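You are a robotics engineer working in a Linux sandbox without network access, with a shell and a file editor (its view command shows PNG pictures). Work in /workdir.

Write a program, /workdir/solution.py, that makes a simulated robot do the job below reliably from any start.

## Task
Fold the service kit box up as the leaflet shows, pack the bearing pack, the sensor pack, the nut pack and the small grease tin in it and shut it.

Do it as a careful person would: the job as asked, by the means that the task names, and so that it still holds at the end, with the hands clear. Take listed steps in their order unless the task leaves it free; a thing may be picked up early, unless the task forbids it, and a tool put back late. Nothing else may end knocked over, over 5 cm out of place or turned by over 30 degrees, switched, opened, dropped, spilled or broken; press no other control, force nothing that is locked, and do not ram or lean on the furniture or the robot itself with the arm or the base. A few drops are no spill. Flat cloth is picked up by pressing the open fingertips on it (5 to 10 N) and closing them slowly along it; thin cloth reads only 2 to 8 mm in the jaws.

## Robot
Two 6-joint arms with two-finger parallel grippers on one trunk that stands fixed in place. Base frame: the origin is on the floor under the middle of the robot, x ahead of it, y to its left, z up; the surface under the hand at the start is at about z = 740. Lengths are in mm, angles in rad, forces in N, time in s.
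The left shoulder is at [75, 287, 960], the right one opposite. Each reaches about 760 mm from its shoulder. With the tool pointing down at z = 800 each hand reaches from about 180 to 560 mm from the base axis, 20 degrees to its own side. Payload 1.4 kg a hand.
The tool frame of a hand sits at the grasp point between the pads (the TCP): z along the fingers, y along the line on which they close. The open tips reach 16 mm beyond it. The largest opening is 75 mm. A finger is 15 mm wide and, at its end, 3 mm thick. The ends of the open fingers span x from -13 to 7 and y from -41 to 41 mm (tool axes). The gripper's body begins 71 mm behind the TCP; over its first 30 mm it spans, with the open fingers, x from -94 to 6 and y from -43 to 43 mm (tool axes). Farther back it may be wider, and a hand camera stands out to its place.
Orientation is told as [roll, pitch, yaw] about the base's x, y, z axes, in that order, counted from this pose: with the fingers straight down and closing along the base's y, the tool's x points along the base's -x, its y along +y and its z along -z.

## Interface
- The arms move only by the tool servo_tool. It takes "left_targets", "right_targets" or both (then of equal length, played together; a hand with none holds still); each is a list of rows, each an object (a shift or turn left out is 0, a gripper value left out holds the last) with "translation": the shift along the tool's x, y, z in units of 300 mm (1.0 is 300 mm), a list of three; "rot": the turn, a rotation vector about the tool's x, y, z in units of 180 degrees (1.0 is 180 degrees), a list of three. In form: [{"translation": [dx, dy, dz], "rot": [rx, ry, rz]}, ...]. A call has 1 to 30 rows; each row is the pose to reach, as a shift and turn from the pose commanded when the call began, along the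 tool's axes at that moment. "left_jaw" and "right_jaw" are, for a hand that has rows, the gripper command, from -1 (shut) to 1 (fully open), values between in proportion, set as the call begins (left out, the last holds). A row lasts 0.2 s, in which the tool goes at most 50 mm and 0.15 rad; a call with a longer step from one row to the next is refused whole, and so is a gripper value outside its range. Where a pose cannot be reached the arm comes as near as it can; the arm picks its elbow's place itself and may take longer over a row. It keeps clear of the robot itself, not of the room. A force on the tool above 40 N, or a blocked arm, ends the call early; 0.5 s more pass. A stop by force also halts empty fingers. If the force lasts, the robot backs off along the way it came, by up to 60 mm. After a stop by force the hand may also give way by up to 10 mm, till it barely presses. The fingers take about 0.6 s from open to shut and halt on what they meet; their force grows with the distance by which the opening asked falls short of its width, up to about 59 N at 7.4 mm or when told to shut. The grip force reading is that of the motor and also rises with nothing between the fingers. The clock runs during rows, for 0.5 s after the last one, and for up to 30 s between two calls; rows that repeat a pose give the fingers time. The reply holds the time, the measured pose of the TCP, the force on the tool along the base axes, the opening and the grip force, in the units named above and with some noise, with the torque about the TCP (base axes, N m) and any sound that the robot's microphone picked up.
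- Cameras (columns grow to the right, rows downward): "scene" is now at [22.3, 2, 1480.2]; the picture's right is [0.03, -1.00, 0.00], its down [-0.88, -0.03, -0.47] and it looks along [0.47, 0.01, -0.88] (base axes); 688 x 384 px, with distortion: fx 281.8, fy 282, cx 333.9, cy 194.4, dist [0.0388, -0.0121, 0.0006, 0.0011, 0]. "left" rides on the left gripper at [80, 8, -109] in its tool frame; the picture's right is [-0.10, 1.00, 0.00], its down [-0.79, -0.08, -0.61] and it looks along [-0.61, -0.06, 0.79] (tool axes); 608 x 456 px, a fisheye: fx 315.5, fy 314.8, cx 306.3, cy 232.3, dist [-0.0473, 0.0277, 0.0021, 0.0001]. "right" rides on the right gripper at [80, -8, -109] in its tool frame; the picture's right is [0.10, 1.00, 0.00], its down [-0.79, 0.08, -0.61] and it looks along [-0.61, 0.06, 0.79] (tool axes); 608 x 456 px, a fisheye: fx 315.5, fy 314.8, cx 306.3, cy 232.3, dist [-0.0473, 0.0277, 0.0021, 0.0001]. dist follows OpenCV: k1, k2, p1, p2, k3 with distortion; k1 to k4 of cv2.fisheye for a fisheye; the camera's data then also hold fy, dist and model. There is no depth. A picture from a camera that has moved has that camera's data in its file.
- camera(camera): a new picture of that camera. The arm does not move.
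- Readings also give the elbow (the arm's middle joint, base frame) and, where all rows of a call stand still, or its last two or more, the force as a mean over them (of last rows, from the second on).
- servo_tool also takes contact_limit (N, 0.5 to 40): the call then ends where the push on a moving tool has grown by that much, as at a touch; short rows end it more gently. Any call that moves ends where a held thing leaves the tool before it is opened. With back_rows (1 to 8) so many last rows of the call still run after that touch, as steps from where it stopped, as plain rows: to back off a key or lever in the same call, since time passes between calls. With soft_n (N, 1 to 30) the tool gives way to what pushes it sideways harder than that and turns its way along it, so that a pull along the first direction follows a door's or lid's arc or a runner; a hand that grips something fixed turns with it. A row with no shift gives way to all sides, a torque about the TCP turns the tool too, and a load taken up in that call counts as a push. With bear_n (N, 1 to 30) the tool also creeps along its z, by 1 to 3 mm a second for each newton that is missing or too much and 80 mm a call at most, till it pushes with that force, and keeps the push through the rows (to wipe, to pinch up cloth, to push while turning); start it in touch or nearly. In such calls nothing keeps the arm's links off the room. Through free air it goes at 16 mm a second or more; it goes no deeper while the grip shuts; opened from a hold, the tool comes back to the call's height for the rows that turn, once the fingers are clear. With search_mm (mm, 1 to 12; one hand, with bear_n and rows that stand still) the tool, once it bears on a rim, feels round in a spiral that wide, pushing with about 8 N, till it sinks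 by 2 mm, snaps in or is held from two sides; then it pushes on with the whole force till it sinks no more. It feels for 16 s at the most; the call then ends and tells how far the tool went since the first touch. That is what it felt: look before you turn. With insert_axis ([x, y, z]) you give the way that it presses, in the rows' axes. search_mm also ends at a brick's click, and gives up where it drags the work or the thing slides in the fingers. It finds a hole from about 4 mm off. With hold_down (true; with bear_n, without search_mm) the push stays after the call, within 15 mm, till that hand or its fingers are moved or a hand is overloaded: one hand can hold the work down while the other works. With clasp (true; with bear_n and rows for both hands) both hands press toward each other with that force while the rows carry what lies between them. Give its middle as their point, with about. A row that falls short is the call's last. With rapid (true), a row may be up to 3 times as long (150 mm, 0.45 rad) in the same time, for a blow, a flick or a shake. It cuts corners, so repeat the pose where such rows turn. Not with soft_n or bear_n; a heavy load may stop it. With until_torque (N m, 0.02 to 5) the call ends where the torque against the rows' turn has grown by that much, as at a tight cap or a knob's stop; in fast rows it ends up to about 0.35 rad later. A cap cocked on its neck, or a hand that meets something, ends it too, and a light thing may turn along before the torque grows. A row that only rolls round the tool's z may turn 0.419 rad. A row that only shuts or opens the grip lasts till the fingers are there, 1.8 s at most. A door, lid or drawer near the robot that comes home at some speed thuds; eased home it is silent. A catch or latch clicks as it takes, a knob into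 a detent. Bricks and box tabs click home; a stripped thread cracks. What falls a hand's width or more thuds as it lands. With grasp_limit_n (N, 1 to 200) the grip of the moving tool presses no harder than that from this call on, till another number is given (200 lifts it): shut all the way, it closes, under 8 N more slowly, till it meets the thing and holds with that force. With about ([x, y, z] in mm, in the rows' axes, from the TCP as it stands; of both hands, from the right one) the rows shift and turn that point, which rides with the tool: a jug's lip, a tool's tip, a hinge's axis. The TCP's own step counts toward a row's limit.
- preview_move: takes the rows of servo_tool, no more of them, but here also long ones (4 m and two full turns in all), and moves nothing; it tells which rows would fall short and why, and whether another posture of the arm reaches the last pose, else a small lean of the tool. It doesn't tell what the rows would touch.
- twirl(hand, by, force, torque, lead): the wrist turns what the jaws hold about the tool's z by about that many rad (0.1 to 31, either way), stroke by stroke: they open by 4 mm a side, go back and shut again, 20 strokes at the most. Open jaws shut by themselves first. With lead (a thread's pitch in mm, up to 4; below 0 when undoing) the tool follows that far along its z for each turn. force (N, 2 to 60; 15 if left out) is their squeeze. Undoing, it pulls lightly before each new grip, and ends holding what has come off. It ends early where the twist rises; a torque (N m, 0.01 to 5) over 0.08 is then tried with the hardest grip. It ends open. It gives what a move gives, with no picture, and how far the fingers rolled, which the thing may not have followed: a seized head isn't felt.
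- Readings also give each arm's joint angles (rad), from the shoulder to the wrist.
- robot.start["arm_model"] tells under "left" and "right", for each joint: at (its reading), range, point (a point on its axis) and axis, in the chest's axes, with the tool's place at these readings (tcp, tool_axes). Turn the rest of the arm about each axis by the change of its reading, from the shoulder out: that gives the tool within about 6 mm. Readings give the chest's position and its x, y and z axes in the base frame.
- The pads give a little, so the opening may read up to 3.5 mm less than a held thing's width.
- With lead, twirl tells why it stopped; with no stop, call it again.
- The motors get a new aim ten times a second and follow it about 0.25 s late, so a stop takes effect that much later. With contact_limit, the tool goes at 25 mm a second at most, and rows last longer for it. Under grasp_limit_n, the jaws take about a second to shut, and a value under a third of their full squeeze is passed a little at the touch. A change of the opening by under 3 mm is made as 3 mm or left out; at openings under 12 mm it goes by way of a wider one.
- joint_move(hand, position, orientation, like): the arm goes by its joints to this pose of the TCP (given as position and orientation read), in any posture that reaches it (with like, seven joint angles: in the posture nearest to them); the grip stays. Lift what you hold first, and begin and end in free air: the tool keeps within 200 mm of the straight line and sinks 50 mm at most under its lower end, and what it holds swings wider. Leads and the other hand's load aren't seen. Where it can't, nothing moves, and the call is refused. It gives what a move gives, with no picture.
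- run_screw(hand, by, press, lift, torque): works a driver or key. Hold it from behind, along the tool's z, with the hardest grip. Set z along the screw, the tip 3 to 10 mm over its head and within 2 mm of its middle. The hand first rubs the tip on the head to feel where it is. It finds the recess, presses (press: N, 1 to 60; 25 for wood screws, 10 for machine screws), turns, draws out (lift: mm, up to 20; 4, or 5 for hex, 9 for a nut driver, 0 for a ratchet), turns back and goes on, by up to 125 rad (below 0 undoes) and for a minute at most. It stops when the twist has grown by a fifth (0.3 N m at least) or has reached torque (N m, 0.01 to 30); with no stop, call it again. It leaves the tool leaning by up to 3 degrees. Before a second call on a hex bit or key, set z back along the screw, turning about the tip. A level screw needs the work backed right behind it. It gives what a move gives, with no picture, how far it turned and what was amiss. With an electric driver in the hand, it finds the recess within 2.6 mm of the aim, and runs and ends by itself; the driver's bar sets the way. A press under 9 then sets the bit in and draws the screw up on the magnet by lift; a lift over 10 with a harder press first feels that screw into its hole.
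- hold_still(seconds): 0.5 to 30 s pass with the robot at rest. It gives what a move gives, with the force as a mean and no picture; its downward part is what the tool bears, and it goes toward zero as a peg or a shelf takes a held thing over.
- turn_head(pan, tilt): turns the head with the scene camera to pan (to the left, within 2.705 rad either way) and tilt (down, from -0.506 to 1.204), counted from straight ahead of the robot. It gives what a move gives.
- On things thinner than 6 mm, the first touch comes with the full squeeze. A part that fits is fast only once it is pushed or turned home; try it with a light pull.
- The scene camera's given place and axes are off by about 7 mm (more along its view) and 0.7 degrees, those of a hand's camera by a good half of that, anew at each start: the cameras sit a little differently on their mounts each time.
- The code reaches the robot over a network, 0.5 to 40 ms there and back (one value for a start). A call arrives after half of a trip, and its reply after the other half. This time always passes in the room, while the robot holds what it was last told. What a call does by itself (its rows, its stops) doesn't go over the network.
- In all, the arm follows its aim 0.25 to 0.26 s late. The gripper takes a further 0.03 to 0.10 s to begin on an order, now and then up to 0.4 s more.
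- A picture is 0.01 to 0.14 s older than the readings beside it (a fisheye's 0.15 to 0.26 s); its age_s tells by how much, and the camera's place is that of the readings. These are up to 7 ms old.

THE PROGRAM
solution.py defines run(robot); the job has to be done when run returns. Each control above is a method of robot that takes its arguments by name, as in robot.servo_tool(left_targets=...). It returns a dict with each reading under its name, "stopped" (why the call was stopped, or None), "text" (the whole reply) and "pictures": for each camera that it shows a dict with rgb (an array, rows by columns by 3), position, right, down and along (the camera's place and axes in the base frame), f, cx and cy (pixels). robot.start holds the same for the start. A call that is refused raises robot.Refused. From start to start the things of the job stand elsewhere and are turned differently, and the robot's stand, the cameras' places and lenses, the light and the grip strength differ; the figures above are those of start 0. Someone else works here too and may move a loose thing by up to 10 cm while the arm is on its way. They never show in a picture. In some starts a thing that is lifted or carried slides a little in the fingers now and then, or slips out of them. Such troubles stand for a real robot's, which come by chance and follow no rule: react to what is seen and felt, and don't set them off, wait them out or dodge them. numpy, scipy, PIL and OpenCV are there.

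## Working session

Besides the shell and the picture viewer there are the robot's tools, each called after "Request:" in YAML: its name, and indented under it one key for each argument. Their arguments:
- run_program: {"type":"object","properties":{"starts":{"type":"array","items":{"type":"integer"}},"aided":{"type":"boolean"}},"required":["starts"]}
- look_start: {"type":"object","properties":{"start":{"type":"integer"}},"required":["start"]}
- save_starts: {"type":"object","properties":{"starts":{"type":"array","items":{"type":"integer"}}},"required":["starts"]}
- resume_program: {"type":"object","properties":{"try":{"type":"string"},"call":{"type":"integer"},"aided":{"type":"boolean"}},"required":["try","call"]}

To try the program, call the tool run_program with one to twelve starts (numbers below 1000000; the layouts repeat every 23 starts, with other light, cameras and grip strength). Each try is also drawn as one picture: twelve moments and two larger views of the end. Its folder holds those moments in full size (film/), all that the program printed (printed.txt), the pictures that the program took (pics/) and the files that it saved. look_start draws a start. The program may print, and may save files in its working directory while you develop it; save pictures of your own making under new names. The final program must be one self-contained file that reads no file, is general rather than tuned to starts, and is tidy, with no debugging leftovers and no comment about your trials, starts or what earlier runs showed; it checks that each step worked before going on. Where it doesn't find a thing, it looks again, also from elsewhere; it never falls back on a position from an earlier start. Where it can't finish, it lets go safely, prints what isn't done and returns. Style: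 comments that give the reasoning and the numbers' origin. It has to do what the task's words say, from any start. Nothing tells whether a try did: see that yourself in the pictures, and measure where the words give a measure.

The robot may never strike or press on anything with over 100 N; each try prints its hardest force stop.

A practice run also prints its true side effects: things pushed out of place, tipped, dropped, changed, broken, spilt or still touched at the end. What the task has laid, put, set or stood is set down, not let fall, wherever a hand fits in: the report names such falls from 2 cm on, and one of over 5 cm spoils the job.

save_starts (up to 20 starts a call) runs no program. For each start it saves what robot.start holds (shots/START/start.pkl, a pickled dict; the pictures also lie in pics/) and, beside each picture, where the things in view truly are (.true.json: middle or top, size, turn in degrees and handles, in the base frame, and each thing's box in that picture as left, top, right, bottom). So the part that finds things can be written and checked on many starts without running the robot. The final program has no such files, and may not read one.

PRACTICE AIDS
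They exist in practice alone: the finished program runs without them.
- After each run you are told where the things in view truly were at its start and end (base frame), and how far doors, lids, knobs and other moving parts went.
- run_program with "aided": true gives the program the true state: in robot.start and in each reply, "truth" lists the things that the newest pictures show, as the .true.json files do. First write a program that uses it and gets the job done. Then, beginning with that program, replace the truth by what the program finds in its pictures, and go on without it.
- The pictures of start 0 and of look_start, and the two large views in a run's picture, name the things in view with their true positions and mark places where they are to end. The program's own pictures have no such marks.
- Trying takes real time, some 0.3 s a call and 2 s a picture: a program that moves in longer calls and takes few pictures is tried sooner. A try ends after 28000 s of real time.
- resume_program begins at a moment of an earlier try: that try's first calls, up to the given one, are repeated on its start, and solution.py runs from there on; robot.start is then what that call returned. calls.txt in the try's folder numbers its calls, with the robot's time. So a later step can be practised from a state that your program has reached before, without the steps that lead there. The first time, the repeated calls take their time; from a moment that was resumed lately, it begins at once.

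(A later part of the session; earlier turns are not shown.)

```bash
cd /workdir && cat src/f_fold.py
```

```text
# ---------------------------------------------------------------- the ways to fold

TORQUE = 1.25                      # N mm that a mm of crease resists with while it is being folded
SET = 0.58                         # the share of a fold that stays once it has been held for some seconds

# The creases' angles once the inner wall's tabs have clicked into the floor.
LOCKED = {"front": (90, 0), "top": (79, 0), "inner": (101, 0), **{name + end: (90, 0) for name in ("side", "front ear") for end in "+-"}}

# Where a hand may hold the blank down: panel, cost (the nearer to the floor the better), place in the flat blank.
FLOOR_SPOTS = [("floor", 0, (x, y)) for y in (-35, 35) for x in (0, -50, 50)]
HOLDING_SPOTS = FLOOR_SPOTS + [(name, cost, (x, y)) for name, cost, y in (("front", 2, -102), ("back", 2, 102), ("inner", 6, -158), ("lid", 6, 170))
                               for x in (0, -50, 50)]
LID_SPOTS = [("lid", cost, (x, y)) for cost, y in ((0, 190), (3, 160)) for x in (0, -40, 40)]


def extent(name, far):
    """From where to where a panel's outline runs along its crease, so far from it."""
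    panel = PANELS[name]
    p = apply(inverse(panel.crease), np.column_stack([panel.outline, np.zeros(len(panel.outline))]))
    return np.sort(p[abs(p[:, 0] - far) < 0.5, 1])


def edge_spots(name):
    """Places along a crease at which the panel has its full length, with their cost."""
    ends = extent(name, PANELS[name].length)
    return [(5 * abs(share), ends.mean() + share * np.ptp(ends)) for share in (0, -0.32, 0.32)]


def across(elevation, sign, lean=0):
    """In a crease's frame: fingers that point at the crease from this elevation and close across it."""
    return axes((-cos(elevation), 0, -sin(elevation)), (0, sign, 0)) @ ry(np.radians(lean))


def against(key, way, box, names, opening=0):
    """Shift a key along `way` to where its fingers just touch these panels, coming from that way."""
    balls = place_balls(key.pose, hand_balls("left", opening)[:2 * len(FINGER)])
    shift = 60.0
    for _ in range(12):
        gap = box.gaps(balls + np.append(way * shift, 0))[among(names)].min()
        shift -= gap
        if gap < 0.3 or shift < -10:
            break
    return key.shifted(way * shift)


def flank_slope(R, outward):
    """By how many degrees the flank of the shut fingers that faces against `outward` looks upward."""
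    near, far = (turn(frame(R=R), [(x, y, z) for x in (6, back) for y in (-thick, thick)]) for z, thick, back in ((16, 3, -6), (0, 5.3, -18)))
    run = (far @ outward).min() - (near @ outward).min()
    return np.degrees(np.arctan2(run, 16 * -R[2, 2]))


def polar(radius, angle):
    """A vector in a crease's frame."""
    return np.array([radius * cos(angle), 0, radius * sin(angle)])


def stages(start, end, step):
    return np.linspace(start, end, int(abs(end - start) / step) + 2)


def push(box, name, along, R, effort=1.0, finger=0.0):
    """Fingers that push a panel round a level crease: by its edge while it is low, later on its face."""
    C, family = box.crease(name, along), [name] if name.startswith("side") else with_children(name)
    ahead = [other for other in family if other in (name, "inner") or box.angles[other] < 50]
    corners = apply(inverse(C), np.vstack([box.corners(other) for other in ahead])) * (1, 0, 1)
    edge = turn(C, corners[np.linalg.norm(corners, axis=1).argmax()])
    span, out = np.linalg.norm(edge), unit(edge)
    normal, level = np.cross(C[:3, 1], out), np.cross(C[:3, 1], UP)
    rise = np.degrees(np.arctan2(out[2], out @ level)) % 360
    # A wing is so short that the fingers would jam on its edge if they were led deeper than they first touch it.
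    overlap, steep = (9, 75) if name.startswith("wing") else (17, 60)
    face = np.clip((rise - steep) / 30, 0, 1)
    radius = span - face * np.clip(0.3 * span, 17, 45)
    tip = C[:3, 3] + radius * out + (1 - face) * overlap * R[:, 2]
    # A fingertip that drags on the table would wedge: it keeps 7 mm above it, if the edge is high enough.
    tip[2] = max(tip[2], TABLE + np.clip(C[2, 3] + edge[2] - TABLE - 9, 3.5, 7))
    if finger:
        # Open fingers lean only so far that the rear one keeps off the table as well.
        most = np.arcsin(np.clip((tip[2] - TABLE - 7) / abs(2 * finger), 0, 1))
        R = C[:3, :3] @ ry(min(most - np.arcsin(abs(R[2, 1])), 0)) @ C[:3, :3].T @ R
    key = against(key_at(np.eye(4), tip, R, (0, finger, TIP)), level if rise < 90 else normal, box, family, 2 * abs(finger))
    # Friction lifts the edge only while the fingers also push toward the crease.
    slant = np.clip(rise + flank_slope(R, level) + 15, 28, 90)
    lift = TORQUE * np.ptp(extent(name, 0)) / ((radius + span) / 2)          # the fingers slide inward only half as far as they are led
    # Panels with a second crease would buckle there under the full push.
    inward = {"front": 3, "back": 1.5}.get(name, 6)
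    force = -effort * lift * normal - (1 - face) * max(lift * cos(slant) / sin(slant), inward * cos(rise)) * out
    # Once the panel lags by some 6 degrees, the next steps' force would only jam the fingers on its edge.
    return Step(key.pushing(force), 2 * abs(finger), box, with_children(name) + ["table"], speed=25 if span < 120 else 45,
                steer=-normal if effort else None, slack=span * sin(6))


def push_plan(box, name, top, along, R, finger=0.0):
    start = box.angles[name]
    steps = [push(box.but({name: angle}), name, along, R, float(angle > start), finger) for angle in stages(start, top, 10 if name.startswith("wing") else 15)]
    beside = Step(steps[0].key.shifted(17 * box.crease(name)[:3, 0]), steps[0].opening, box, ["table"], exact=True)
    touch = Step(steps[0].key.pushing((0, 0, 0)), steps[0].opening, box, steps[0].touching, speed=25)
    return [drawn_out(beside, 50), beside, touch] + steps


class Work:
    """An operation on the box.

    Its options are pairs of a cost and the arguments of one way to plan it. `places` are where the box may be
    put for it, the best first: y and yaw (degrees) at which the arms' reach and joint limits allow it.
    """
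    spots, locked = HOLDING_SPOTS, False

    def __init__(self, name, places=()):
        self.name, self.places = name, places

    def __str__(self):
        return f"{type(self).__name__.lower()} of the {self.name}"

    def holds(self, eyes, box, steps, hand):
        """The options of the hand that holds the box down meanwhile, and the steps that it has to leave room for."""
        boxes = [step.box for step in steps[::max(len(steps) // 3, 1)] + steps[-1:]]
        return [(cost + extra, (spot, R, boxes)) for name, extra, spot in self.spots
                if all(later.lies_flat(name) for later in boxes) and on_map(eyes.from_edge, apply(box.base, [(*spot, 0)]))[0] > 20
                for cost, R in leanings(np.eye(4), (0.5, SIGN[hand], 0), 30)], steps

    def hold_plan(self, box, spot, R, boxes):
        """Shut fingertips pressing on a panel that lies on the table."""
        key = key_at(box.base, (*spot, CARD + 1), box.base[:3, :3].T @ R, force=(0, 0, -20))
        flat = [name for name in PANELS if boxes[0].lies_flat(name)] + ["table"]
        return ([Step(key.shifted(-65 * R[:, 2]), 0, box)] + [Step(key.shifted(z * UP), 0, box, flat) for z in (6, 2, -2)] +
                [Step(key.pushing((0, 0, -10)), 0, box, flat, weighs=True)] + [Step(key, 0, later, flat) for later in boxes])

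    def act(self, space, hand, steps):
        return space.perform(hand, steps)


class Pinch(Work):
    """Lift a panel that lies flat: one fingertip presses beside its crease, the other pinches its edge."""
    spots = None

    def length(self):
        return PANELS[self.name].length + (PANELS["inner"].length if self.name == "top" else 0)

    def options(self, eyes, box):
        options = []
        for cost, along in edge_spots(self.name):
            crease, edge, beyond = on_map(eyes.from_edge, apply(box.crease(self.name, along), [(x, 0, 0) for x in (-5, self.length(), self.length() + 12)]))
            # The outer fingertip must not catch on the table's edge: it stands on the table, or the card overhangs.
            risk = 6 * max(12 - max(beyond, -edge), 0)
            options += [(cost + risk + abs(lean) + (38 - top) * 1.5, (along, sign, lean, top)) for sign in (1, -1)
                        for lean in (0, -15, 15, -30, 30) for top in (38, 33, 28, 23) if crease > 10]
        return options

    def plan(self, box, along, sign, lean, top):
        name = self.name
        C, start = box.crease(name, along), box.angles[name] + (box.angles["inner"] if name == "top" else 0)
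        corner = -6 * np.sign(lean)
        lead = max(start, 0) + 4.5           # by this the panel is ahead of the line between the fingertips
        span = self.length() * cos(lead)
        weight = 26 if start < 8 else 20
        touching = ["table", PANELS[name].parent] + with_children(name)

        def step(z, tilt, opening, press=0, inward=0.0, **manner):
            inward *= np.clip((35 - tilt) / 20, 0, 1) * (1 if start < 8 else 0.6)
            key = key_at(C, (-5, 0, z), across(90 + tilt, sign, lean), (corner, -sign * opening / 2, TIP), (-inward * press, 0, -press))
            return Step(key, opening, box.but({name: tilt + lead}), touching, **manner)

        wide = span + 14
        steps = [step(40, -4.5, wide), step(17, -4.5, wide, exact=True), step(7, -4.5, wide), step(0, -4.5, wide, 1, speed=12),
                 step(0, -4.5, wide, 14, speed=12, weighs=True), step(0, -4.5, wide, weight, speed=12),
                 step(0, -4.5, wide, weight, 0.31, speed=12), step(0, -4.5, span + 2, weight, 0.31, grip=11)]
        steps += [step(0, tilt, span + 1, weight, 0.31, grip=11, spin=5) for tilt in np.linspace(-4.5, top, 4)[1:]]
        steps[-1].hold = 8
        steps += [Step(steps[-1].key.pushing((0, 0, -press)), 75, steps[-1].box, touching) for press in (10, 0)]
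        return steps + [drawn_out(steps[-1], 50, box)]

    def outcome(self, box):
        return {"inner" if self.name == "top" else self.name: (15, 10)}


class Sweep(Work):
    """Push a panel whose edge is off the table so far past its place that it stays there when it springs back."""
    TOPS = {"side": 150, "front": 90, "wing": 155}

    def __init__(self, name, places=()):
        super().__init__(name, places)
        # Held beyond the floor, the box would fold at the crease opposite the wall.
        kind = name.rstrip("+-")
        self.top, self.spots = self.TOPS[kind], {"side": HOLDING_SPOTS, "front": FLOOR_SPOTS, "wing": LID_SPOTS}[kind]

    def options(self, eyes, box):
        outward = box.crease(self.name)[:3, 0]
        return [(cost + extra + max(-flank_slope(R, outward), 0), (along, R))
                for extra, along in edge_spots(self.name) for cost, R in leanings(np.eye(4), -outward, 15)]

    def plan(self, box, along, R):
        steps = push_plan(box, self.name, self.top, along, R)
        steps[-1].hold = 10
        # The way back ends where the panel no longer follows.
        steps += [Step(step.key.pushing((0, 0, 0)), 0, step.box, step.touching) for step in steps[-2:2:-1]
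                  if step.box.angles[self.name] > SET * self.top - 15]
        return steps + [drawn_out(steps[-1], 55)]

    def outcome(self, box):
        if self.name == "front":
            return {"front": (42, 15), "inner": (30, 15)}
        # The hand that holds the lid down reaches over the back ears, and may have brushed them.
        ears = {ear: (box.angles[ear], 12) for ear in ("back ear+", "back ear-") if self.spots is LID_SPOTS}
        return {self.name: (SET * self.top, 25), **ears}


class Twist(Work):
    """Fingers that reach down along an ear's upright crease, hold the ear by its faces and turn it in."""

    def options(self, eyes, box):
        return [(abs(lean) / 2 + 2 * (150 - top) + i, (top, sign, lean, upright))
                for sign in (1, -1) for lean in (0, -12, 12, -24, 24) for top in (150, 142, 134) for i, upright in enumerate((89, 80))]

    def plan(self, box, top, sign, lean, upright):
        name, side = self.name, PANELS[self.name].parent
        start, held = box.angles[name], box.but({side: upright})
        down, radius = -np.sign(box.crease(name)[2, 1]), PANELS[name].length - (9 if sign > 0 else 16)

        def step(shape, angle, opening, **manner):
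            R = held.crease(name, fold=angle)[:3, :3] @ axes((0, down, 0), (sign, 0, 0)) @ ry(np.radians(lean))
            key = key_at(np.eye(4), apply(shape.crease(name, fold=angle), (radius, down * 4, 0)), R)
            return Step(key, opening, shape.but({name: angle}), [name], **manner)

        wide = 30 + abs(upright - box.angles[side]) / 2
        steps = [step(box, start, wide), step(held, start, wide)] + [step(held, angle, 3, grip=40) for angle in stages(start, top, 25)]
        steps[-1].hold = 12
        rest = min(SET * top, 90)
        steps += [step(held, rest, 3, grip=40), step(box, rest, 3, grip=40), step(box, rest, 24)]
        return [drawn_out(steps[0], 45)] + steps + [drawn_out(steps[-1], 45)]

    def outcome(self, box):
        return {self.name: (84, 25)}


class Roll(Work):
    """Open fingers astride the front wall: the leading one rolls the inner wall over, the other backs the front."""

    def options(self, eyes, box):
        return [(abs(along - 40) / 2, (along, sign)) for along in (40, 30, 50, 58) for sign in (1, -1)]

    def plan(self, box, along, sign):
        start, top, inner = (box.angles[name] for name in ("front", "top", "inner"))
        C, family = box.crease("front", sign * along), with_children("front")
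        touching, wide = family + ["front ear+", "front ear-"], 52

        def on_wall(front, top, over):
            """The spot on the inner wall that the leading fingertip keeps to."""
            return (polar(PANELS["front"].length, front) + polar(PANELS["top"].length, front + top) + polar(34, front + over) +
                    polar(CARD / 2, front + over - 90))

        def step(front, top, over, force, tilt=36, opening=wide):
            key = key_at(C, on_wall(front, top, over), across(90 - tilt, sign), (0, -sign * opening / 2, TIP), force)
            return Step(key, opening, box.but({"front": front, "top": top, "inner": over - top}), touching, speed=25)

        steps = []
        for angle in np.linspace(start, 90, 3):
            steps.append(step(angle, top, top + inner, polar(2.2 * (angle - start) / (90 - start + 1), angle + 90)))
            steps[-1].key = against(steps[-1].key, C[:3, 0], steps[-1].box, family, wide).pushing(steps[-1].key.force)
        steps = [Step(steps[0].key.shifted(turn(C, shift)), wide, box) for shift in ((30, 0, 40), (10, 0, 0))] + steps
        steps += [step(90, 12, over, polar(3.5, 180 + over)) for over in np.linspace(top + inner, 90, 4)[1:]]
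        backing = np.array([CARD / 2, 0, 22])
        for top, over, press, squeeze in ((12, 100, 12, 0), (15, 120, 16, 4), (25, 140, 14, 7), (45, 160, 12, 8), (60, 180, 12, 9)):
< truncated lines 267-305 >
...m below, the lid's hinge might fold instead."""
    # The pull tips the tray unless it is held down well away from its front.
    spots = [("floor", cost, (x, y)) for cost, y in ((0, 25), (4, -10)) for x in (0, -45)]

    def options(self, eyes, box):
        return [(70 - top + (slip - 15) / 4 + inward / 3, (top, slip, inward)) for top, slip, inward in product((70, 60, 50), (15, 35), (0, 18))]

    def plan(self, box, top, slip, inward):
        start, wing = box.angles["back"], "wing+"          # the far wing leaves the other hand more room

        def step(angle, opening, pull=0, **manner):
            share = (angle - start) / (top - start)
            shape = box.but({"back": angle, wing: box.angles[wing] + share * inward})
            # The card may swivel between the pads; 51 degrees is as far as the camera lets the fingers lean over the lid.
            R = across(0, 1, slip * (1 - share) - 51)
            key = key_at(shape.crease(wing, -12, shape.angles[wing]), (30, 0, 0), R, (-3, 0, TIP - 10))
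            # Drawn away from its hinge as well, the lid stays in line with the wall.
            return Step(key.pushing(turn(shape.crease("lid"), (pull / 3, 0, pull))), opening, shape, [wing], **manner)

        steps = [step(start, 30, exact=True), step(start, 3, grip=30)] + [step(angle, 3, 4, grip=30, spin=15) for angle in stages(start, top, 15)[1:]]
        steps[-1].exact, steps[-1].hold = True, 12
        steps += [step(angle, 3, grip=30, spin=15) for angle in stages(top, SET * top, 15)[1:]] + [step(SET * top, 26)]
        return [drawn_out(steps[0], 50)] + steps + [drawn_out(steps[-1], 55)]

    def outcome(self, box):
        return {"back": (28, 15), "lid": (box.angles["lid"], 12)}


class Bend(Work):
    """Fingers that hold the flap by its faces and turn it; the lid leans back as far as the wrist needs."""

    def options(self, eyes, box):
        return [((118 - top) * 2 + (50 - low) / 4 + abs(lean) / 3 + abs(along - 30) / 10, (top, low, along * sign, sign, lean))
                for top in (118, 110) for low in (45, 30, 15, 2) for along in (30, 0, 50) for sign in (1, -1) for lean in (0, -15, 15, -30)]

    def plan(self, box, top, low, along, sign, lean):
        back, start = box.angles["back"], box.angles["flap"]

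        def step(share, angle, opening, **manner):
            shape = box.but({"back": back + share * min(low - back, 0), "flap": angle})
            key = key_at(shape.crease("flap", along, angle), (14, 0, 0), across(0, sign, lean))
            return Step(key, opening, shape, ["flap", "lid"], **manner)

        steps = [step(0, start, 30)] + [step(share, start + share * (top - start), 3, grip=45) for share in np.linspace(0, 1, 6)]
        steps[-1].hold = 12
        steps += [step(0.6, SET * top, 3, grip=45), step(0.6, SET * top, 26)]
        return [drawn_out(steps[0], 50)] + steps + [drawn_out(steps[-1], 50)]

    def outcome(self, box):
        return {"back": (box.angles["back"] - 7, 6), "flap": (67, 15)}


def way_to(box, goal, share=1.0):
    """The box on its way to a place. It turns with its long lid on the robot's side, away from the leaflet."""
    start, end = (np.array([*T[:2, 3], (np.arctan2(T[1, 0], T[0, 0]) + np.pi / 2) % (2 * np.pi) - np.pi / 2]) for T in (box.base, goal))
    count = int(share * np.linalg.norm((end - start) * (1, 1, 200)) / 40) + 2
    return [box.but(base=on_table(*place)) for place in np.linspace(start, start + share * (end - start), count)]


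class Drag(Work):
    """Fingers that take a standing wall by its faces and slide the box to a place, or a part of the way."""
    spots = None

    def __init__(self, goal):
        super().__init__("box")
        self.goal = goal

    def options(self, eyes, box):
        return [(60 * (1 - share) + abs(lean) / 3 + abs(along) / 15, (name, along, sign, lean, share))
                for name in SIDES if box.angles[name] > 55 for along in (0, -40, 40) for sign in (1, -1)
                for lean in (0, -15, 15, -30, 30) for share in (1, 0.6, 0.3)]

    def plan(self, box, name, along, sign, lean, share):
        # Leant inward a little, a loose wall keeps the floor on the table.
        angle = box.angles[name]
        held = np.clip(90, angle, angle + 5)

        def step(shape, angle, opening, lift=0, **manner):
            key = key_at(shape.crease(name, along, angle), (PANELS[name].length - 22, 0, 0), across(0, sign, lean))
            return Step(key.shifted(lift * UP), opening, shape, [name], **manner)

        way = way_to(box, self.goal, share)
        steps = [step(box, angle, 34), step(box, angle, 3, grip=25)] + [step(shape, held, 3, 2, grip=25, spin=20) for shape in way]
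        steps += [step(way[-1], angle, 3, grip=25, spin=20, exact=True), step(way[-1], angle, 26)]
        return [drawn_out(steps[0], 50)] + steps + [drawn_out(steps[-1], 50)]

    def outcome(self, box):
        return {}


class Slide(Drag):
    """Shut fingertips that trail on the table push the flat blank, by its rim, one stroke toward a place."""
    STROKE = 35
    # Spots on the rim: panel, place in the flat blank, and the way into the card.
    RIM = [(name, (s * x, y, 0), (-s, 0, 0)) for end, s in (("+", 1), ("-", -1))
           for name, x, y in (("side" + end, 143, -40), ("side" + end, 143, 50), ("wing" + end, 130, 215), ("inner", 88, -160), ("flap", 76, 292))]
    RIM += [("inner", (0, -183, 0), (0, 1, 0)), ("flap", (-50, 313, 0), (0, -1, 0)), ("flap", (50, 313, 0), (0, -1, 0))]

    def pushed(self, box, spot, way):
        """The blank after a stroke: it slides and turns as if all its friction acted 140 mm from its middle."""
        lever = np.cross(UP, spot - MIDDLE) / 140
        shift = np.linalg.solve(np.eye(3) + np.outer(lever, lever), self.STROKE * way)
        return box.but(base=box.base @ frame(MIDDLE + shift, rz(lever @ shift / 140)) @ frame(-MIDDLE))

    def options(self, eyes, box):
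        options = []
        for name, spot, way in self.RIM:
            spot, way = np.array(spot, float), np.array(way, float)
            shapes = box, self.pushed(box, spot, way)
            # Up to 0.35 rad, its turn matters little.
            before, after = (shift + 200 * max(angle - 0.35, 0) for shift, angle in (separation(shape.base, self.goal) for shape in shapes))
            if (after < before - 6 and box.lies_flat(name) and eyes.spares_leaflet(shapes)
                    and on_map(eyes.from_edge, apply(box.base, [spot - 16 * way, spot + self.STROKE * way])).min() > 12):
                options += [(self.STROKE + after - before + cost, (spot, way, R)) for cost, R in leanings(np.eye(4), -way, 15)
                            if R[:, 2] @ way < 0.01 and R[2, 2] < -0.8 and flank_slope(R, -way) > -28]
        return options

    def plan(self, box, spot, way, R):
        later, touching = self.pushed(box, spot, way), ["table"] + [name for name in PANELS if box.lies_flat(name)]

        def step(far, height, force=(0, 0, 0), **manner):
            return Step(key_at(box.base, spot + far * way + height * UP, R, force=force), 0, later if far > 0 else box, touching, **manner)

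        # The fingertips' flank is 4 mm from their middle. Their rubber drags with as much as presses on it.
        steps = [step(-16, 50), step(-16, 12, exact=True), step(-16, 0, -4 * UP, speed=15)]
        steps += [step(far, 0, 1.8 * way - 3 * UP, speed=15, steer=turn(box.base, way)) for far in stages(-14, self.STROKE - 4, 10)]
        return steps + [step(self.STROKE - 14, 0), step(self.STROKE - 14, 50)]

    def act(self, space, hand, steps):
        if not space.perform(hand, steps[:3]):
            return False
        # The touch tells the table's height, so that the fingertips can go on lightly.
        rise = -space.arms.lag(hand)[2]
        for step in steps[3:]:
            step.key = step.key.shifted(rise * UP).pushing(step.key.force)
        return space.perform(hand, steps[3:])


class Shut(Work):
    """Open fingers: the leading one pushes the lid over, and the other comes to stand behind the back wall."""
    LATE = 8                       # so many of its last steps come after the other hand has left the front wall
    tucked = False

    def options(self, eyes, box):
        return [(abs(lean) / 3, (sign, lean)) for sign in (1, -1) for lean in (0, -12, 12, -24, 24)]

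    def plan(self, box, sign, lean):
        upright, half, corner = box.but({"back": 90}), 35, -6 * np.sign(lean)
        # The rear fingertip comes to stay 2 mm behind the wall and 18 mm under the hinge.
        C, behind = box.crease("back"), apply(upright.crease("lid"), (-18, 0, -CARD / 2 - 2))

        def tilted(tilt):
            return C[:3, :3] @ across(90 - tilt, sign, lean)

        def step(angle, tilt=None, press=0.0):
            shape = upright.but({"lid": angle, "flap": box.angles["flap"] if angle < 66 else 100})
            lid = shape.crease("lid", fold=angle)
            point, radius = (corner, -sign * half, TIP), 55
            if tilt is None:
                rear = apply(inverse(lid), behind)
                radius = rear[0] + np.sqrt(4 * half ** 2 - (rear[2] + CARD / 2) ** 2)
                tilt = 90 - angle + np.degrees(np.arcsin((rear[2] + CARD / 2) / (2 * half)))
            key = key_at(np.eye(4), apply(lid, (radius, 0, -CARD / 2)), tilted(tilt), point, press * lid[:3, 2])
            return Step(key, 2 * half, shape, ["lid", "back"], speed=35, exact=not press)

        def astride(back):
            share = (back - box.angles["back"]) / (91 - box.angles["back"])
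            shape = box.but({"back": back, "lid": box.angles["lid"] + 9 * share})
            lid = shape.crease("lid", fold=shape.angles["lid"])
            key = key_at(np.eye(4), apply(lid, (14, 0, -CARD / 2)), tilted(54), (corner, -sign * 14, TIP), 4.5 * share * unit(lid[:3, 2] - C[:3, 0]))
            return Step(key, 28, shape, ["back", "lid"], speed=25)

        if box.angles["lid"] < 45:
            steps = push_plan(box, "back", 90, 0, tilted(32), -sign * half)
            steps += [push(upright.but({"lid": max(box.angles["lid"], 15)}), "lid", 0, tilted(32), 1.0, -sign * half), step(30, 32), step(45, 36)]
        else:
            # A lid that has sprung open again keeps most of its fold, and would shut too early under such a push. So
            # the fingers push astride its hinge; they must not slide there, or their friction lifts the box.
            steps = [astride(back) for back in stages(box.angles["back"], 90, 12)]
            beside = Step(steps[0].key.shifted(17 * C[:3, 0]), 28, box, exact=True)
            steps = [drawn_out(beside, 50), beside] + steps
            for opening, force in ((28, 5), (50, 5), (70, 3)):
                key = key_at(np.eye(4), behind + 3 * UP, tilted(54), (corner, sign * opening / 2, TIP), -force * C[:3, 0])
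                steps.append(Step(key, opening, upright, ["back", "lid"], speed=25))
        steps += [step(58), step(69), step(73), step(77), step(83), step(90), step(90, press=8), step(90)]
        return steps + [drawn_out(steps[-1], 100)]

    def holds(self, eyes, box, steps, hand):
        steps = steps[:-self.LATE][-3:]
        return [(abs(lean) / 2 + abs(along) / 10 + abs(elevation - 42), (along, sign, lean, elevation, [step.box for step in steps[1:]]))
                for along in (0, -30, 30) for sign in (1, -1) for lean in (0, -15, 15) for elevation in (42, 35)], steps

    def hold_plan(self, box, along, sign, lean, elevation, boxes):
        """Slightly open fingers astride the front wall's upper edge: one presses on its top, one backs its face."""
        C, touching, half = box.crease("front", along), with_children("front"), 5
        key = key_at(C, (2 - 2 * half * sin(elevation), 0, 53), across(elevation, sign, lean), (-6 * np.sign(lean), -sign * half, TIP))
        beside, above = (Step(key.shifted(turn(C, shift)), 2 * half, box, touching, speed=25) for shift in ((10, 0, 4), (0, 0, 3)))
        return [drawn_out(beside, 45), beside, above] + [Step(key.pushing((0, 0, -12)), 2 * half, later, touching, speed=25) for later in boxes]

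    def tuck_plan(self, box, along, sign, lean):
        """Shut fingertips on the flap's face draw the lid down, and bend the flap in before it meets the front wall."""
        back, start = box.angles["back"], box.angles["flap"]
        high = 180 - back - box.angles["lid"]

        def step(slope, angle, dip, radius=30):
            shape = box.but({"back": 89, "lid": 91 - slope, "flap": angle}) if angle > start else box
            F = shape.crease("flap", along, angle)
            R = box.crease("front")[:3, :3] @ across(dip, sign, lean)
            key = against(key_at(np.eye(4), apply(F, (radius, 0, 0)), R), -F[:3, 2], shape, ["flap"])
            return Step(key, 0, shape, ["flap", "lid"] + with_children("front"), speed=20, exact=True)

        steps = [step(high, start, 42), step(high, 85, 38), step(high, 104, 34), step(21, 104, 34), step(17, 104, 34), step(13, 102, 34, 27)]
        away = Step(steps[-1].key.shifted(turn(box.base, (0, -22, 6))), 0, steps[-1].box, ["flap"])
        return [drawn_out(steps[0], 50), drawn_out(steps[0], 10)] + steps + [away, drawn_out(away, 50)]

    def act(self, space, hand, steps):
        arms, eyes, other = space.arms, space.eyes, OTHER[hand]
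        early, late = steps[:-self.LATE], steps[-self.LATE:]
        if not space.perform(hand, early):
            return False
        space.withdraw(other)
        eyes.expect({"back": (90, 2), "lid": (59, 4), "flap": (eyes.box.angles["flap"], 4)})
        space.confirm(other, steps[0].box.base)
        options = [(abs(lean) / 2 + abs(along) / 10, (along, sign, lean)) for along in (0, -20, 20) for sign in (1, -1) for lean in (0, -15, 15)]
        choice = space.choose(other, options, partial(self.tuck_plan, eyes.box), space.swept(hand, early[-1:] + late[:3]))
        if choice is None:
            raise Trouble("the flap cannot be reached")
        tuck = space.approach(other, self.tuck_plan, choice[1])
        space.perform(other, tuck[:5])
        for lid, finger in zip(late[:3], tuck[5:8]):
            arms.move(20, **{hand: lid.key, other: finger.key})
            arms.settle(hand)
            arms.settle(other)
            eyes.note("in", other)  # DEV
        space.perform(hand, late[3:4])
        space.perform(other, tuck[-2:])
        eyes.expect({"back": (88, 2), "lid": (85, 4), "flap": (90, 20)})
        eyes.glance(other)
        space.withdraw(other, 40)
        space.confirm(other, steps[0].box.base)
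        # Outside the wall the flap would have sprung back to under 70 degrees.
        self.tucked = eyes.box.angles["flap"] > 73
        if not self.tucked:
            raise Trouble("the flap has missed the box")
        return space.perform(hand, late[4:])

    def outcome(self, box):
        if not self.tucked:
            return {"back": (54, 15), "lid": (50, 20), "flap": (68, 10)}
        return {"back": (88, 3), "lid": (92, 12), "flap": (88, 3)}
```

```bash
cd /workdir && cat src/g_job.py
```

```text
# ---------------------------------------------------------------- the job

# Where the box may be put for a work: y and yaw (degrees), the best first. Worked out from the arms' reach and
# joint limits, so that one place serves as many works in a row as can be.
FAR_SIDE = [(70, 26), (120, 25), (60, 35), (160, 20), (0, 20), (160, 35)]
FRONT = [(55, -12), (45, -22), (20, -10), (20, -22), (65, -24), (0, 0), (60, -34), (-20, -10)]
FAR_WING = [(30, 20), (0, 28), (60, 28), (0, 10), (30, 38)]
NEAR_WING = [(20, -10), (0, 0), (0, -20), (40, 10)]
BACK = [(30, 10), (90, 15), (110, 5)]
LID = [(30, 10), (30, 20), (0, 0), (80, 0), (30, -15)]
PACKING = [(-40, -10), (0, 0), (-80, -10), (80, 10), (140, 10)]
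ELSEWHERE = [(y, yaw) for yaw in (0, 15, -15, 32, -32) for y in (0, 70, -50, 140)]
ENOUGH = 5                         # the merit from which a work is done where the box lies


class Job:
    def __init__(self, robot):
        self.robot, self.eyes = robot, Eyes(robot)
        self.arms = self.eyes.arms
        self.space = Space(self.arms, self.eyes)
        self.surveyed, self.locked, self.attempts = False, False, Counter()

    def count(self, what, most):
        self.attempts[what] += 1
        if self.attempts[what] > most:
            raise Defeat(f"the {what} has not worked")

    def varied(self, options, failed):
        """After a failure the costs are jumbled, so that another of the good ways gets its turn."""
        return [(cost + self.space.chance.uniform(0, 12 * failed), arguments) for cost, arguments in options]

    def clear_view(self):
        for hand in HANDS:
            self.space.park(hand)

    def find_blank(self):
        self.clear_view()
        for pan, tilt in ((0.12, 1.1), (0.4, 1.0), (-0.3, 1.0), (0.1, 0.8)):
            self.arms.take(self.robot.turn_head(pan=pan, tilt=tilt))
            if self.eyes.survey():
                break
        else:
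            raise Defeat("the flat box is not to be seen")
        # Two views from each hand teach the filter most of that arm's errors.
        for hand in HANDS:
            for wanted in ((0.4, 0, -1), (-0.3, 0.5 * SIGN[hand], -1)):
                if self.space.view(hand, self.eyes.box.base[:3, 3], wanted):
                    self.eyes.glance(hand)
            self.space.park(hand)
        self.eyes.map_table(self.eyes.glance("scene"))
        self.surveyed = True

    def find_item(self, item):
        """Look for an item with the head, and then with the hands: where it was, and all over the table."""
        eyes, last, item.pose = self.eyes, item.pose, None
        self.clear_view()
        if eyes.find_items(eyes.glance("scene"), [item]):
            return
        spots = [last[:3, 3]] if last is not None else []
        spots += [eyes.box.base[:3, 3]] * self.locked + [(x, y, TABLE) for y in (-120, -330, 100, 330) for x in (380, 600)]
        for spot in spots:
            hand = "right" if spot[1] < 50 else "left"
            if self.space.view(hand, np.array(spot), (0.3, 0, -1)) and eyes.find_items(eyes.glance(hand), [item]):
                return
        raise Defeat(f"the {item.name} is not to be found")

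    def inspect(self, *cameras):
        """Look at the box till its place and the angles of the creases last worked on are clear."""
        eyes = self.eyes
        for camera in cameras:
            eyes.glance(camera)
        if eyes.doubts or eyes.lost:
            eyes.glance("scene")
        for turn_number in range(4):
            if eyes.lost:
                self.clear_view()
                eyes.glance("scene")
            if not eyes.doubts and not eyes.lost:
                return
            C = eyes.box.crease(next(iter(eyes.doubts), "front"))
            hand = OTHER[cameras[-1]] if turn_number % 2 else cameras[-1]
            way = C[:3, 1] * np.sign(C[:3, 1] @ (C[:3, 3] - shoulder(hand))) * (1, 1, 0)
            if self.space.view(hand, C[:3, 3], (way if turn_number < 2 else -0.3 * way) - UP):
                eyes.glance(hand)
        eyes.doubts.clear()

    def assign(self, work, box, at_least=-np.inf):
        """How a work is best done: merit, hand, its arguments, and those of the other hand's hold; None if it cannot be."""
        space, plan = self.space, partial(work.plan, box)
        failed = self.attempts[str(work)] > 0 and not isinstance(work, Drag)
        options = dict.fromkeys(HANDS, self.varied(work.options(self.eyes, box), failed))
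        choices = {hand: space.choose(hand, options[hand], plan, None, at_least) for hand in HANDS}
        for _ in range(8):
            hand = max(HANDS, key=lambda hand: choices[hand][2] if choices[hand] else -np.inf)
            if choices[hand] is None:
                break
            steps, arguments, merit = choices[hand]
            if work.spots is None:
                return merit, hand, arguments, None
            holds, meanwhile = work.holds(self.eyes, box, steps, OTHER[hand])
            hold = space.choose(OTHER[hand], holds, partial(work.hold_plan, box), space.swept(hand, meanwhile))
            if hold is not None:
                return merit, hand, arguments, hold[1]
            options[hand] = [option for option in options[hand] if option[1] is not arguments]
            choices[hand] = space.choose(hand, options[hand], plan, None, at_least)
        return None

    def carry_out(self, work, merit, hand, arguments, hold):
        space, eyes, other = self.space, self.eyes, OTHER[hand]
        print(f"== {work}: {hand} {merit:.0f}", [(a if isinstance(a, str) else round(a)) if np.isscalar(a) else (a[:, 2] if a.ndim > 1 else a).round(1).tolist() for a in arguments], hold and hold[0], f"call {self.robot.n}")  # DEV
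        self.count(str(work), 24 if isinstance(work, Drag) else 12)
        before, begun = eyes.box, False
        try:
            if hold is None:
                space.make_room(hand, work.plan(before, *arguments))
            else:
                space.make_room(other, work.hold_plan(before, *hold))
                space.perform(other, space.approach(other, work.hold_plan, hold))
            steps, begun = space.approach(hand, work.plan, arguments), True
            if not work.act(space, hand, steps):
                raise Trouble("the hand was stopped")
        except Trouble as trouble:
            print(f"{work}: {trouble}")
            space.withdraw(hand)
        if hold is not None:
            space.withdraw(other, 80)          # from the floor to well above the walls
        if begun:
            eyes.expect(work.outcome(before), steps[-1].box.base if isinstance(work, Drag) else None)
        self.locked = self.locked or work.locked
        self.inspect(*((hand,) if hold is None else (other, hand)))
        for item in eyes.items.values():
            if item.packed:
                item.pose = eyes.box.base @ inverse(before.base) @ item.pose

    def place_for(self, good_places, judge, merit=-np.inf):
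        """A place for the box at which `judge` finds a way of more than this merit; None if there is none."""
        eyes, best, tried, patience = self.eyes, None, set(), time.process_time() + 300
        # The arms are cramped nearer than x = 405: the box goes there only to keep off the leaflet.
        for places, nearest in product((good_places, ELSEWHERE), (405, 370, 335)):
            for y, yaw in places:
                x = eyes.inside_edge(nearest, y, 100)
                if merit < 2 * ENOUGH and (x, y, yaw) not in tried and time.process_time() < patience:
                    tried.add((x, y, yaw))
                    goal = on_table(x, y, np.radians(yaw))
                    with eyes.without(*eyes.items.values()):
                        choice = eyes.spares_leaflet(way_to(eyes.box, goal)) and judge(eyes.box.but(base=goal), merit)
                    if choice:
                        merit, best = choice[0], goal
        return best

    def move_box(self, goal):
        eyes = self.eyes
        taken = np.any([footprint(box) for box in way_to(eyes.box, goal)], 0)
        if not self.locked:
            # The flat front's corners, 203 mm from the floor's middle, will swing about all the places in FRONT.
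            taken |= np.hypot(MAP[..., 0] - goal[0, 3], np.minimum(MAP[..., 1] - FRONT[0][0], 0)) < 203
        room = distance_to(taken) - 20
        for item in eyes.items.values():
            if item.pose is None:
                self.find_item(item)
        for item in sorted(eyes.items.values(), key=lambda item: item.pose[1, 3]):
            while not item.packed and on_map(room, apply(item.pose, item.rim(0))).min() < -8:
                self.put_aside(item, room)
        for _ in range(4):
            drag = Drag(goal)
            choice = self.assign(drag, eyes.box)
            if choice is None:
                raise Defeat("the box cannot be moved to where the arms reach it")
            self.carry_out(drag, *choice)
            shift, angle = separation(goal, eyes.box.base)
            if shift < 12 and angle < 0.08:
                return

    def advance(self, works):
        """Do the one of these works that suits best as the box lies, or else move the box for the first."""
        box, placing = self.eyes.box, f"placing for the {works[0]}"
        choices = [(self.assign(work, box), work) for work in works]
        choice, work = max(choices, key=lambda entry: entry[0][0] if entry[0] else -np.inf)
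        merit = choice[0] if choice else -np.inf
        if max(box.angles[side] for side in SIDES) < 55:
            # As yet there is no wall to drag it by. Its near side is best reached well inside the table's edge.
            if merit < 4 * self.attempts[str(work)] and self.attempts[placing] < 8:
                slide = Slide(on_table(self.eyes.inside_edge(420, 160, 205), 160, 0 if box.base[0, 0] > 0 else np.pi))
                stroke = self.assign(slide, box)
                if stroke is not None:
                    self.attempts[placing] += 1
                    return self.carry_out(slide, *stroke)
        elif merit < ENOUGH and self.attempts[placing] < 4:
            place = self.place_for(works[0].places, partial(self.assign, works[0]), merit + ENOUGH)
            if place is not None:
                self.attempts[placing] += 1
                return self.move_box(place)
        if choice is None:
            raise Defeat(f"the arms have no way to do the {works[0]}")
        self.carry_out(work, *choice)

    def folds_left(self):
        """The works that may come next, by the leaflet's steps and the angles that the creases have kept."""
        angle = self.eyes.box.angles

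        def upright(name, least, places):
            # At 17 degrees an edge is well enough off the table for a finger to push it; 12 may do.
            if angle[name] < (17 if self.attempts[str(Pinch(name))] < 2 else 12):
                return [Pinch(name, places)]
            return [] if angle[name] >= least else [Sweep(name, places)]

        def ear(name, places):
            return [Twist(name, places)] * int(angle[name] < 70)

        def wing(name, places):
            # A wing that leans out by 12 degrees lands on its side wall; most come to within 5.
            return upright(name, 85 if self.attempts[str(Sweep(name))] < 3 else 81, places)

        if not self.locked:
            # The ears of a side that leans out by 15 degrees stand so high that the inner wall jams on them.
            sides = [work for end in "+-" if max(angle["front ear" + end], angle["back ear" + end]) < 30
                     for work in upright("side" + end, 77, FAR_SIDE)]
            # The inner wall's edge is got off the table before the front ears stand in the gripper's way.
            edge = [Pinch("top", FAR_SIDE)] * int(angle["front"] + angle["top"] + angle["inner"] < 15)
            ears = ear("back ear+", FAR_SIDE) + (edge or ear("front ear-", FAR_SIDE) + ear("front ear+", FRONT)) + ear("back ear-", FRONT)
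            return sides or ears or [Roll("inner wall", FRONT) if angle["front"] > 27 else Sweep("front", FRONT)]
        # Once items lie on the floor, it can hardly be held down for more folding.
        if angle["flap"] > 55 or any(item.packed for item in self.eyes.items.values()):
            return []
        if angle["back"] > 13:
            return [Bend("flap", LID)]
        # The wings and the flap can only be got off the table while the lid still lies on it.
        edges = wing("wing-", NEAR_WING) + upright("flap", 13, LID) + wing("wing+", FAR_WING)
        return edges or ear("back ear+", FAR_SIDE) + ear("back ear-", FRONT) or [Lift("back", BACK)]

    def choose_carry(self, item, pose, goals, box, merit=-np.inf):
        """The best way to move an item from a pose to one of the goals: merit, hand, grasp and goal; None if none has this merit."""
        space, best = self.space, None
        options = self.varied(grasps(item), self.attempts[f"carrying of the {item.name}"] > 2)
        with self.eyes.without(item):
            picks = [(space.ease(hand, pick_plan(box, pose, *grasp)), cost, hand, grasp) for hand in HANDS for cost, grasp in options]
            tried = Counter()
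            for ease, cost, hand, grasp in sorted((pick for pick in picks if pick[0] is not None), key=lambda pick: pick[1] - pick[0]):
                # Grasps of the same lean and width lead to the same poses at the goals: two of each kind are enough.
                kind = hand, round(grasp[0].pose[2, 0], 2), grasp[1]
                tried[kind] += 1
                if ease - cost > merit and tried[kind] <= 2:
                    put = space.choose(hand, [(extra + cost, (goal,)) for extra, goal in goals], partial(put_plan, box, pose, *grasp), None, merit)
                    if put is not None:
                        merit = min(put[2], ease - cost)
                        best = merit, hand, grasp, put[1][0]
        return best

    def sight(self, item, hand, steps):
        """Go to where these steps begin and look at an item from there; True if it still lies about where it did."""
        before = item.pose
        self.space.make_room(hand, steps)
        self.space.travel(hand, steps[0].key.pose, steps[0].opening)
        self.follow(item, hand)
        item.pose = item.turned_like(before)
        shift, angle = separation(before, item.pose)
        return shift < 25 and angle < 0.35 and np.allclose(self.arms.key[hand].pose, steps[0].key.pose, atol=5)

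    def follow(self, item, hand):
        if not self.eyes.find_items(self.eyes.glance(hand), [item], 150):
            self.find_item(item)

    def carry(self, item, goals):
        """Try to take an item to the best of these places; False if none is within reach as it lies."""
        space, eyes, arms = self.space, self.eyes, self.arms
        choice = self.choose_carry(item, item.pose, goals, eyes.box)
        if choice is None:
            return False
        self.count(f"carrying of the {item.name}", 10)
        _, hand, grasp, goal = choice
        print(f"== carry {item.name}: {hand} z {grasp[0].pose[:3, 2].round(2)} {item.pose[:2, 3]} -> {goal[:3, 3]} call {self.robot.n}")  # DEV
        planned_for = eyes.box.base
        try:
            if not self.sight(item, hand, pick_plan(eyes.box, item.pose, *grasp) + put_plan(eyes.box, item.pose, *grasp, goal)):
                return True
            arms.carrying = space.perform(hand, pick_plan(eyes.box, item.pose, *grasp))
            eyes.note("grasp", hand)  # DEV
            if not arms.carrying or abs(arms.opening(hand) - grasp[1]) > 7 or not space.perform(hand, put_plan(eyes.box, item.pose, *grasp, goal)[:-LOWERING]):
                raise Trouble("it is not held")
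            if goal[2, 3] > TABLE and space.finds_box(hand, planned_for):
                goal = eyes.box.base @ inverse(planned_for) @ goal
            elif goal[2, 3] > TABLE:
                # The box has been moved meanwhile: the item goes back, at its present height, to where it lay.
                arms.move(**{hand: Key(raised(item.pose @ grasp[0].pose, OVER_WALLS))})
                goal = item.pose
            if not space.perform(hand, put_plan(eyes.box, item.pose, *grasp, goal)[-LOWERING:]):
                raise Trouble("it is not set down")
            item.pose = goal
        except Trouble as trouble:
            print(f"{item.name}: {trouble}")
            space.withdraw(hand, 90)
        arms.carrying = False
        self.follow(item, hand)
        return True

    def rake(self, item):
        """Draw an item nearer that lies too far away to be grasped."""
        space, eyes = self.space, self.eyes
        self.count(f"fetching of the {item.name}", 14)
        options = {hand: self.varied(rakes(item, eyes, hand), self.attempts[f"fetching of the {item.name}"] > 4) for hand in HANDS}
        plan = partial(rake_plan, eyes.box, item.pose)
        with eyes.without(item):
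            choices = [(space.choose(hand, options[hand], plan), hand) for hand in HANDS]
        choice, hand = max(choices, key=lambda entry: entry[0][2] if entry[0] else -np.inf)
        if choice is None:
            # Something else may have been taken for it.
            self.count(f"reaching for the {item.name}", 2)
            return self.find_item(item)
        print(f"== rake {item.name}: {hand} {choice[2]:.0f} {choice[1][0].T[[0, 2]].round(2).tolist()} {item.pose[:2, 3]} by {choice[1][1]} over {choice[1][3]} call {self.robot.n}")  # DEV
        if self.sight(item, hand, choice[0]):
            space.perform(hand, rake_plan(eyes.box, item.pose, *choice[1]))
            self.follow(item, hand)

    def put_aside(self, item, room):
        if not self.carry(item, spare_places(item, self.eyes, room)):
            self.rake(item)

    def pack(self, item):
        eyes, pose = self.eyes, item.pose
        if pose is None:
            return self.find_item(item)
        goals = slots(item, eyes, self.attempts[item.name] >= 2)
        if self.carry(item, goals):
            return

        def judge(box, merit):
            return self.choose_carry(item, pose, [(cost, box.base @ inverse(eyes.box.base) @ goal) for cost, goal in goals], box, merit)

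        # A grasp that reaches beyond 560 mm is too slanted for the box, and the item is brought nearer. Else the box is.
        near = min(np.linalg.norm((pose[:3, 3] - shoulder(hand))[:2]) for hand in HANDS) < 560
        self.attempts[item.name] += near
        place = self.place_for(PACKING, judge) if near and self.attempts[item.name] < 5 else None
        if place is None:
            return self.put_aside(item, distance_to(footprint(eyes.box)) - 40)
        self.move_box(place)

    def is_shut(self):
        angle = self.eyes.box.angles
        # Only its flap, jammed inside the front wall, keeps the lid down: without that it springs back by 60 degrees.
        return angle["back"] > 80 and angle["back"] + angle["lid"] > 174

    def next_step(self):
        """Do the next thing that the scene calls for; False when there is none left."""
        loose = [self.eyes.items[name] for name in SLOTS if not self.eyes.items[name].packed]
        if not self.surveyed:
            self.find_blank()
        elif self.eyes.lost:
            self.count("finding of the box", 6)
            self.inspect(HANDS[self.attempts["finding of the box"] % 2])
        elif self.is_shut() and not loose:
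            self.clear_view()
            return False
        elif self.folds_left():
            self.advance(self.folds_left())
        elif loose:
            self.pack(loose[0])
        else:
            self.advance([Shut("lid", LID)])
        return True

    def let_go(self):
        for hand in HANDS:
            with suppress(Trouble):
                self.space.withdraw(hand)
        self.arms.carrying = False

    def undone(self):
        tasks = ["folding the box"] * (not self.locked or bool(self.folds_left()))
        tasks += [f"packing the {name}" for name, item in self.eyes.items.items() if not item.packed]
        return tasks + ["shutting the lid"] * (not self.is_shut())

    def run(self):
        while True:
            try:
                if not self.next_step():
                    return
            except Trouble as trouble:
                # Trouble between two works, on an arm's way: both hands back off before the next try.
                print(trouble)
                self.count("moving of the arms", 15)
                self.let_go()


def run(robot):
    job = Job(robot)
    try:
        job.run()
        print("The box is folded, packed and shut.")
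    except Defeat as defeat:
        job.let_go()
        with suppress(Trouble):
            job.clear_view()
        print(f"Stopped, as {defeat}. Not done: {', '.join(job.undone()) or 'parking the arms'}.")
```

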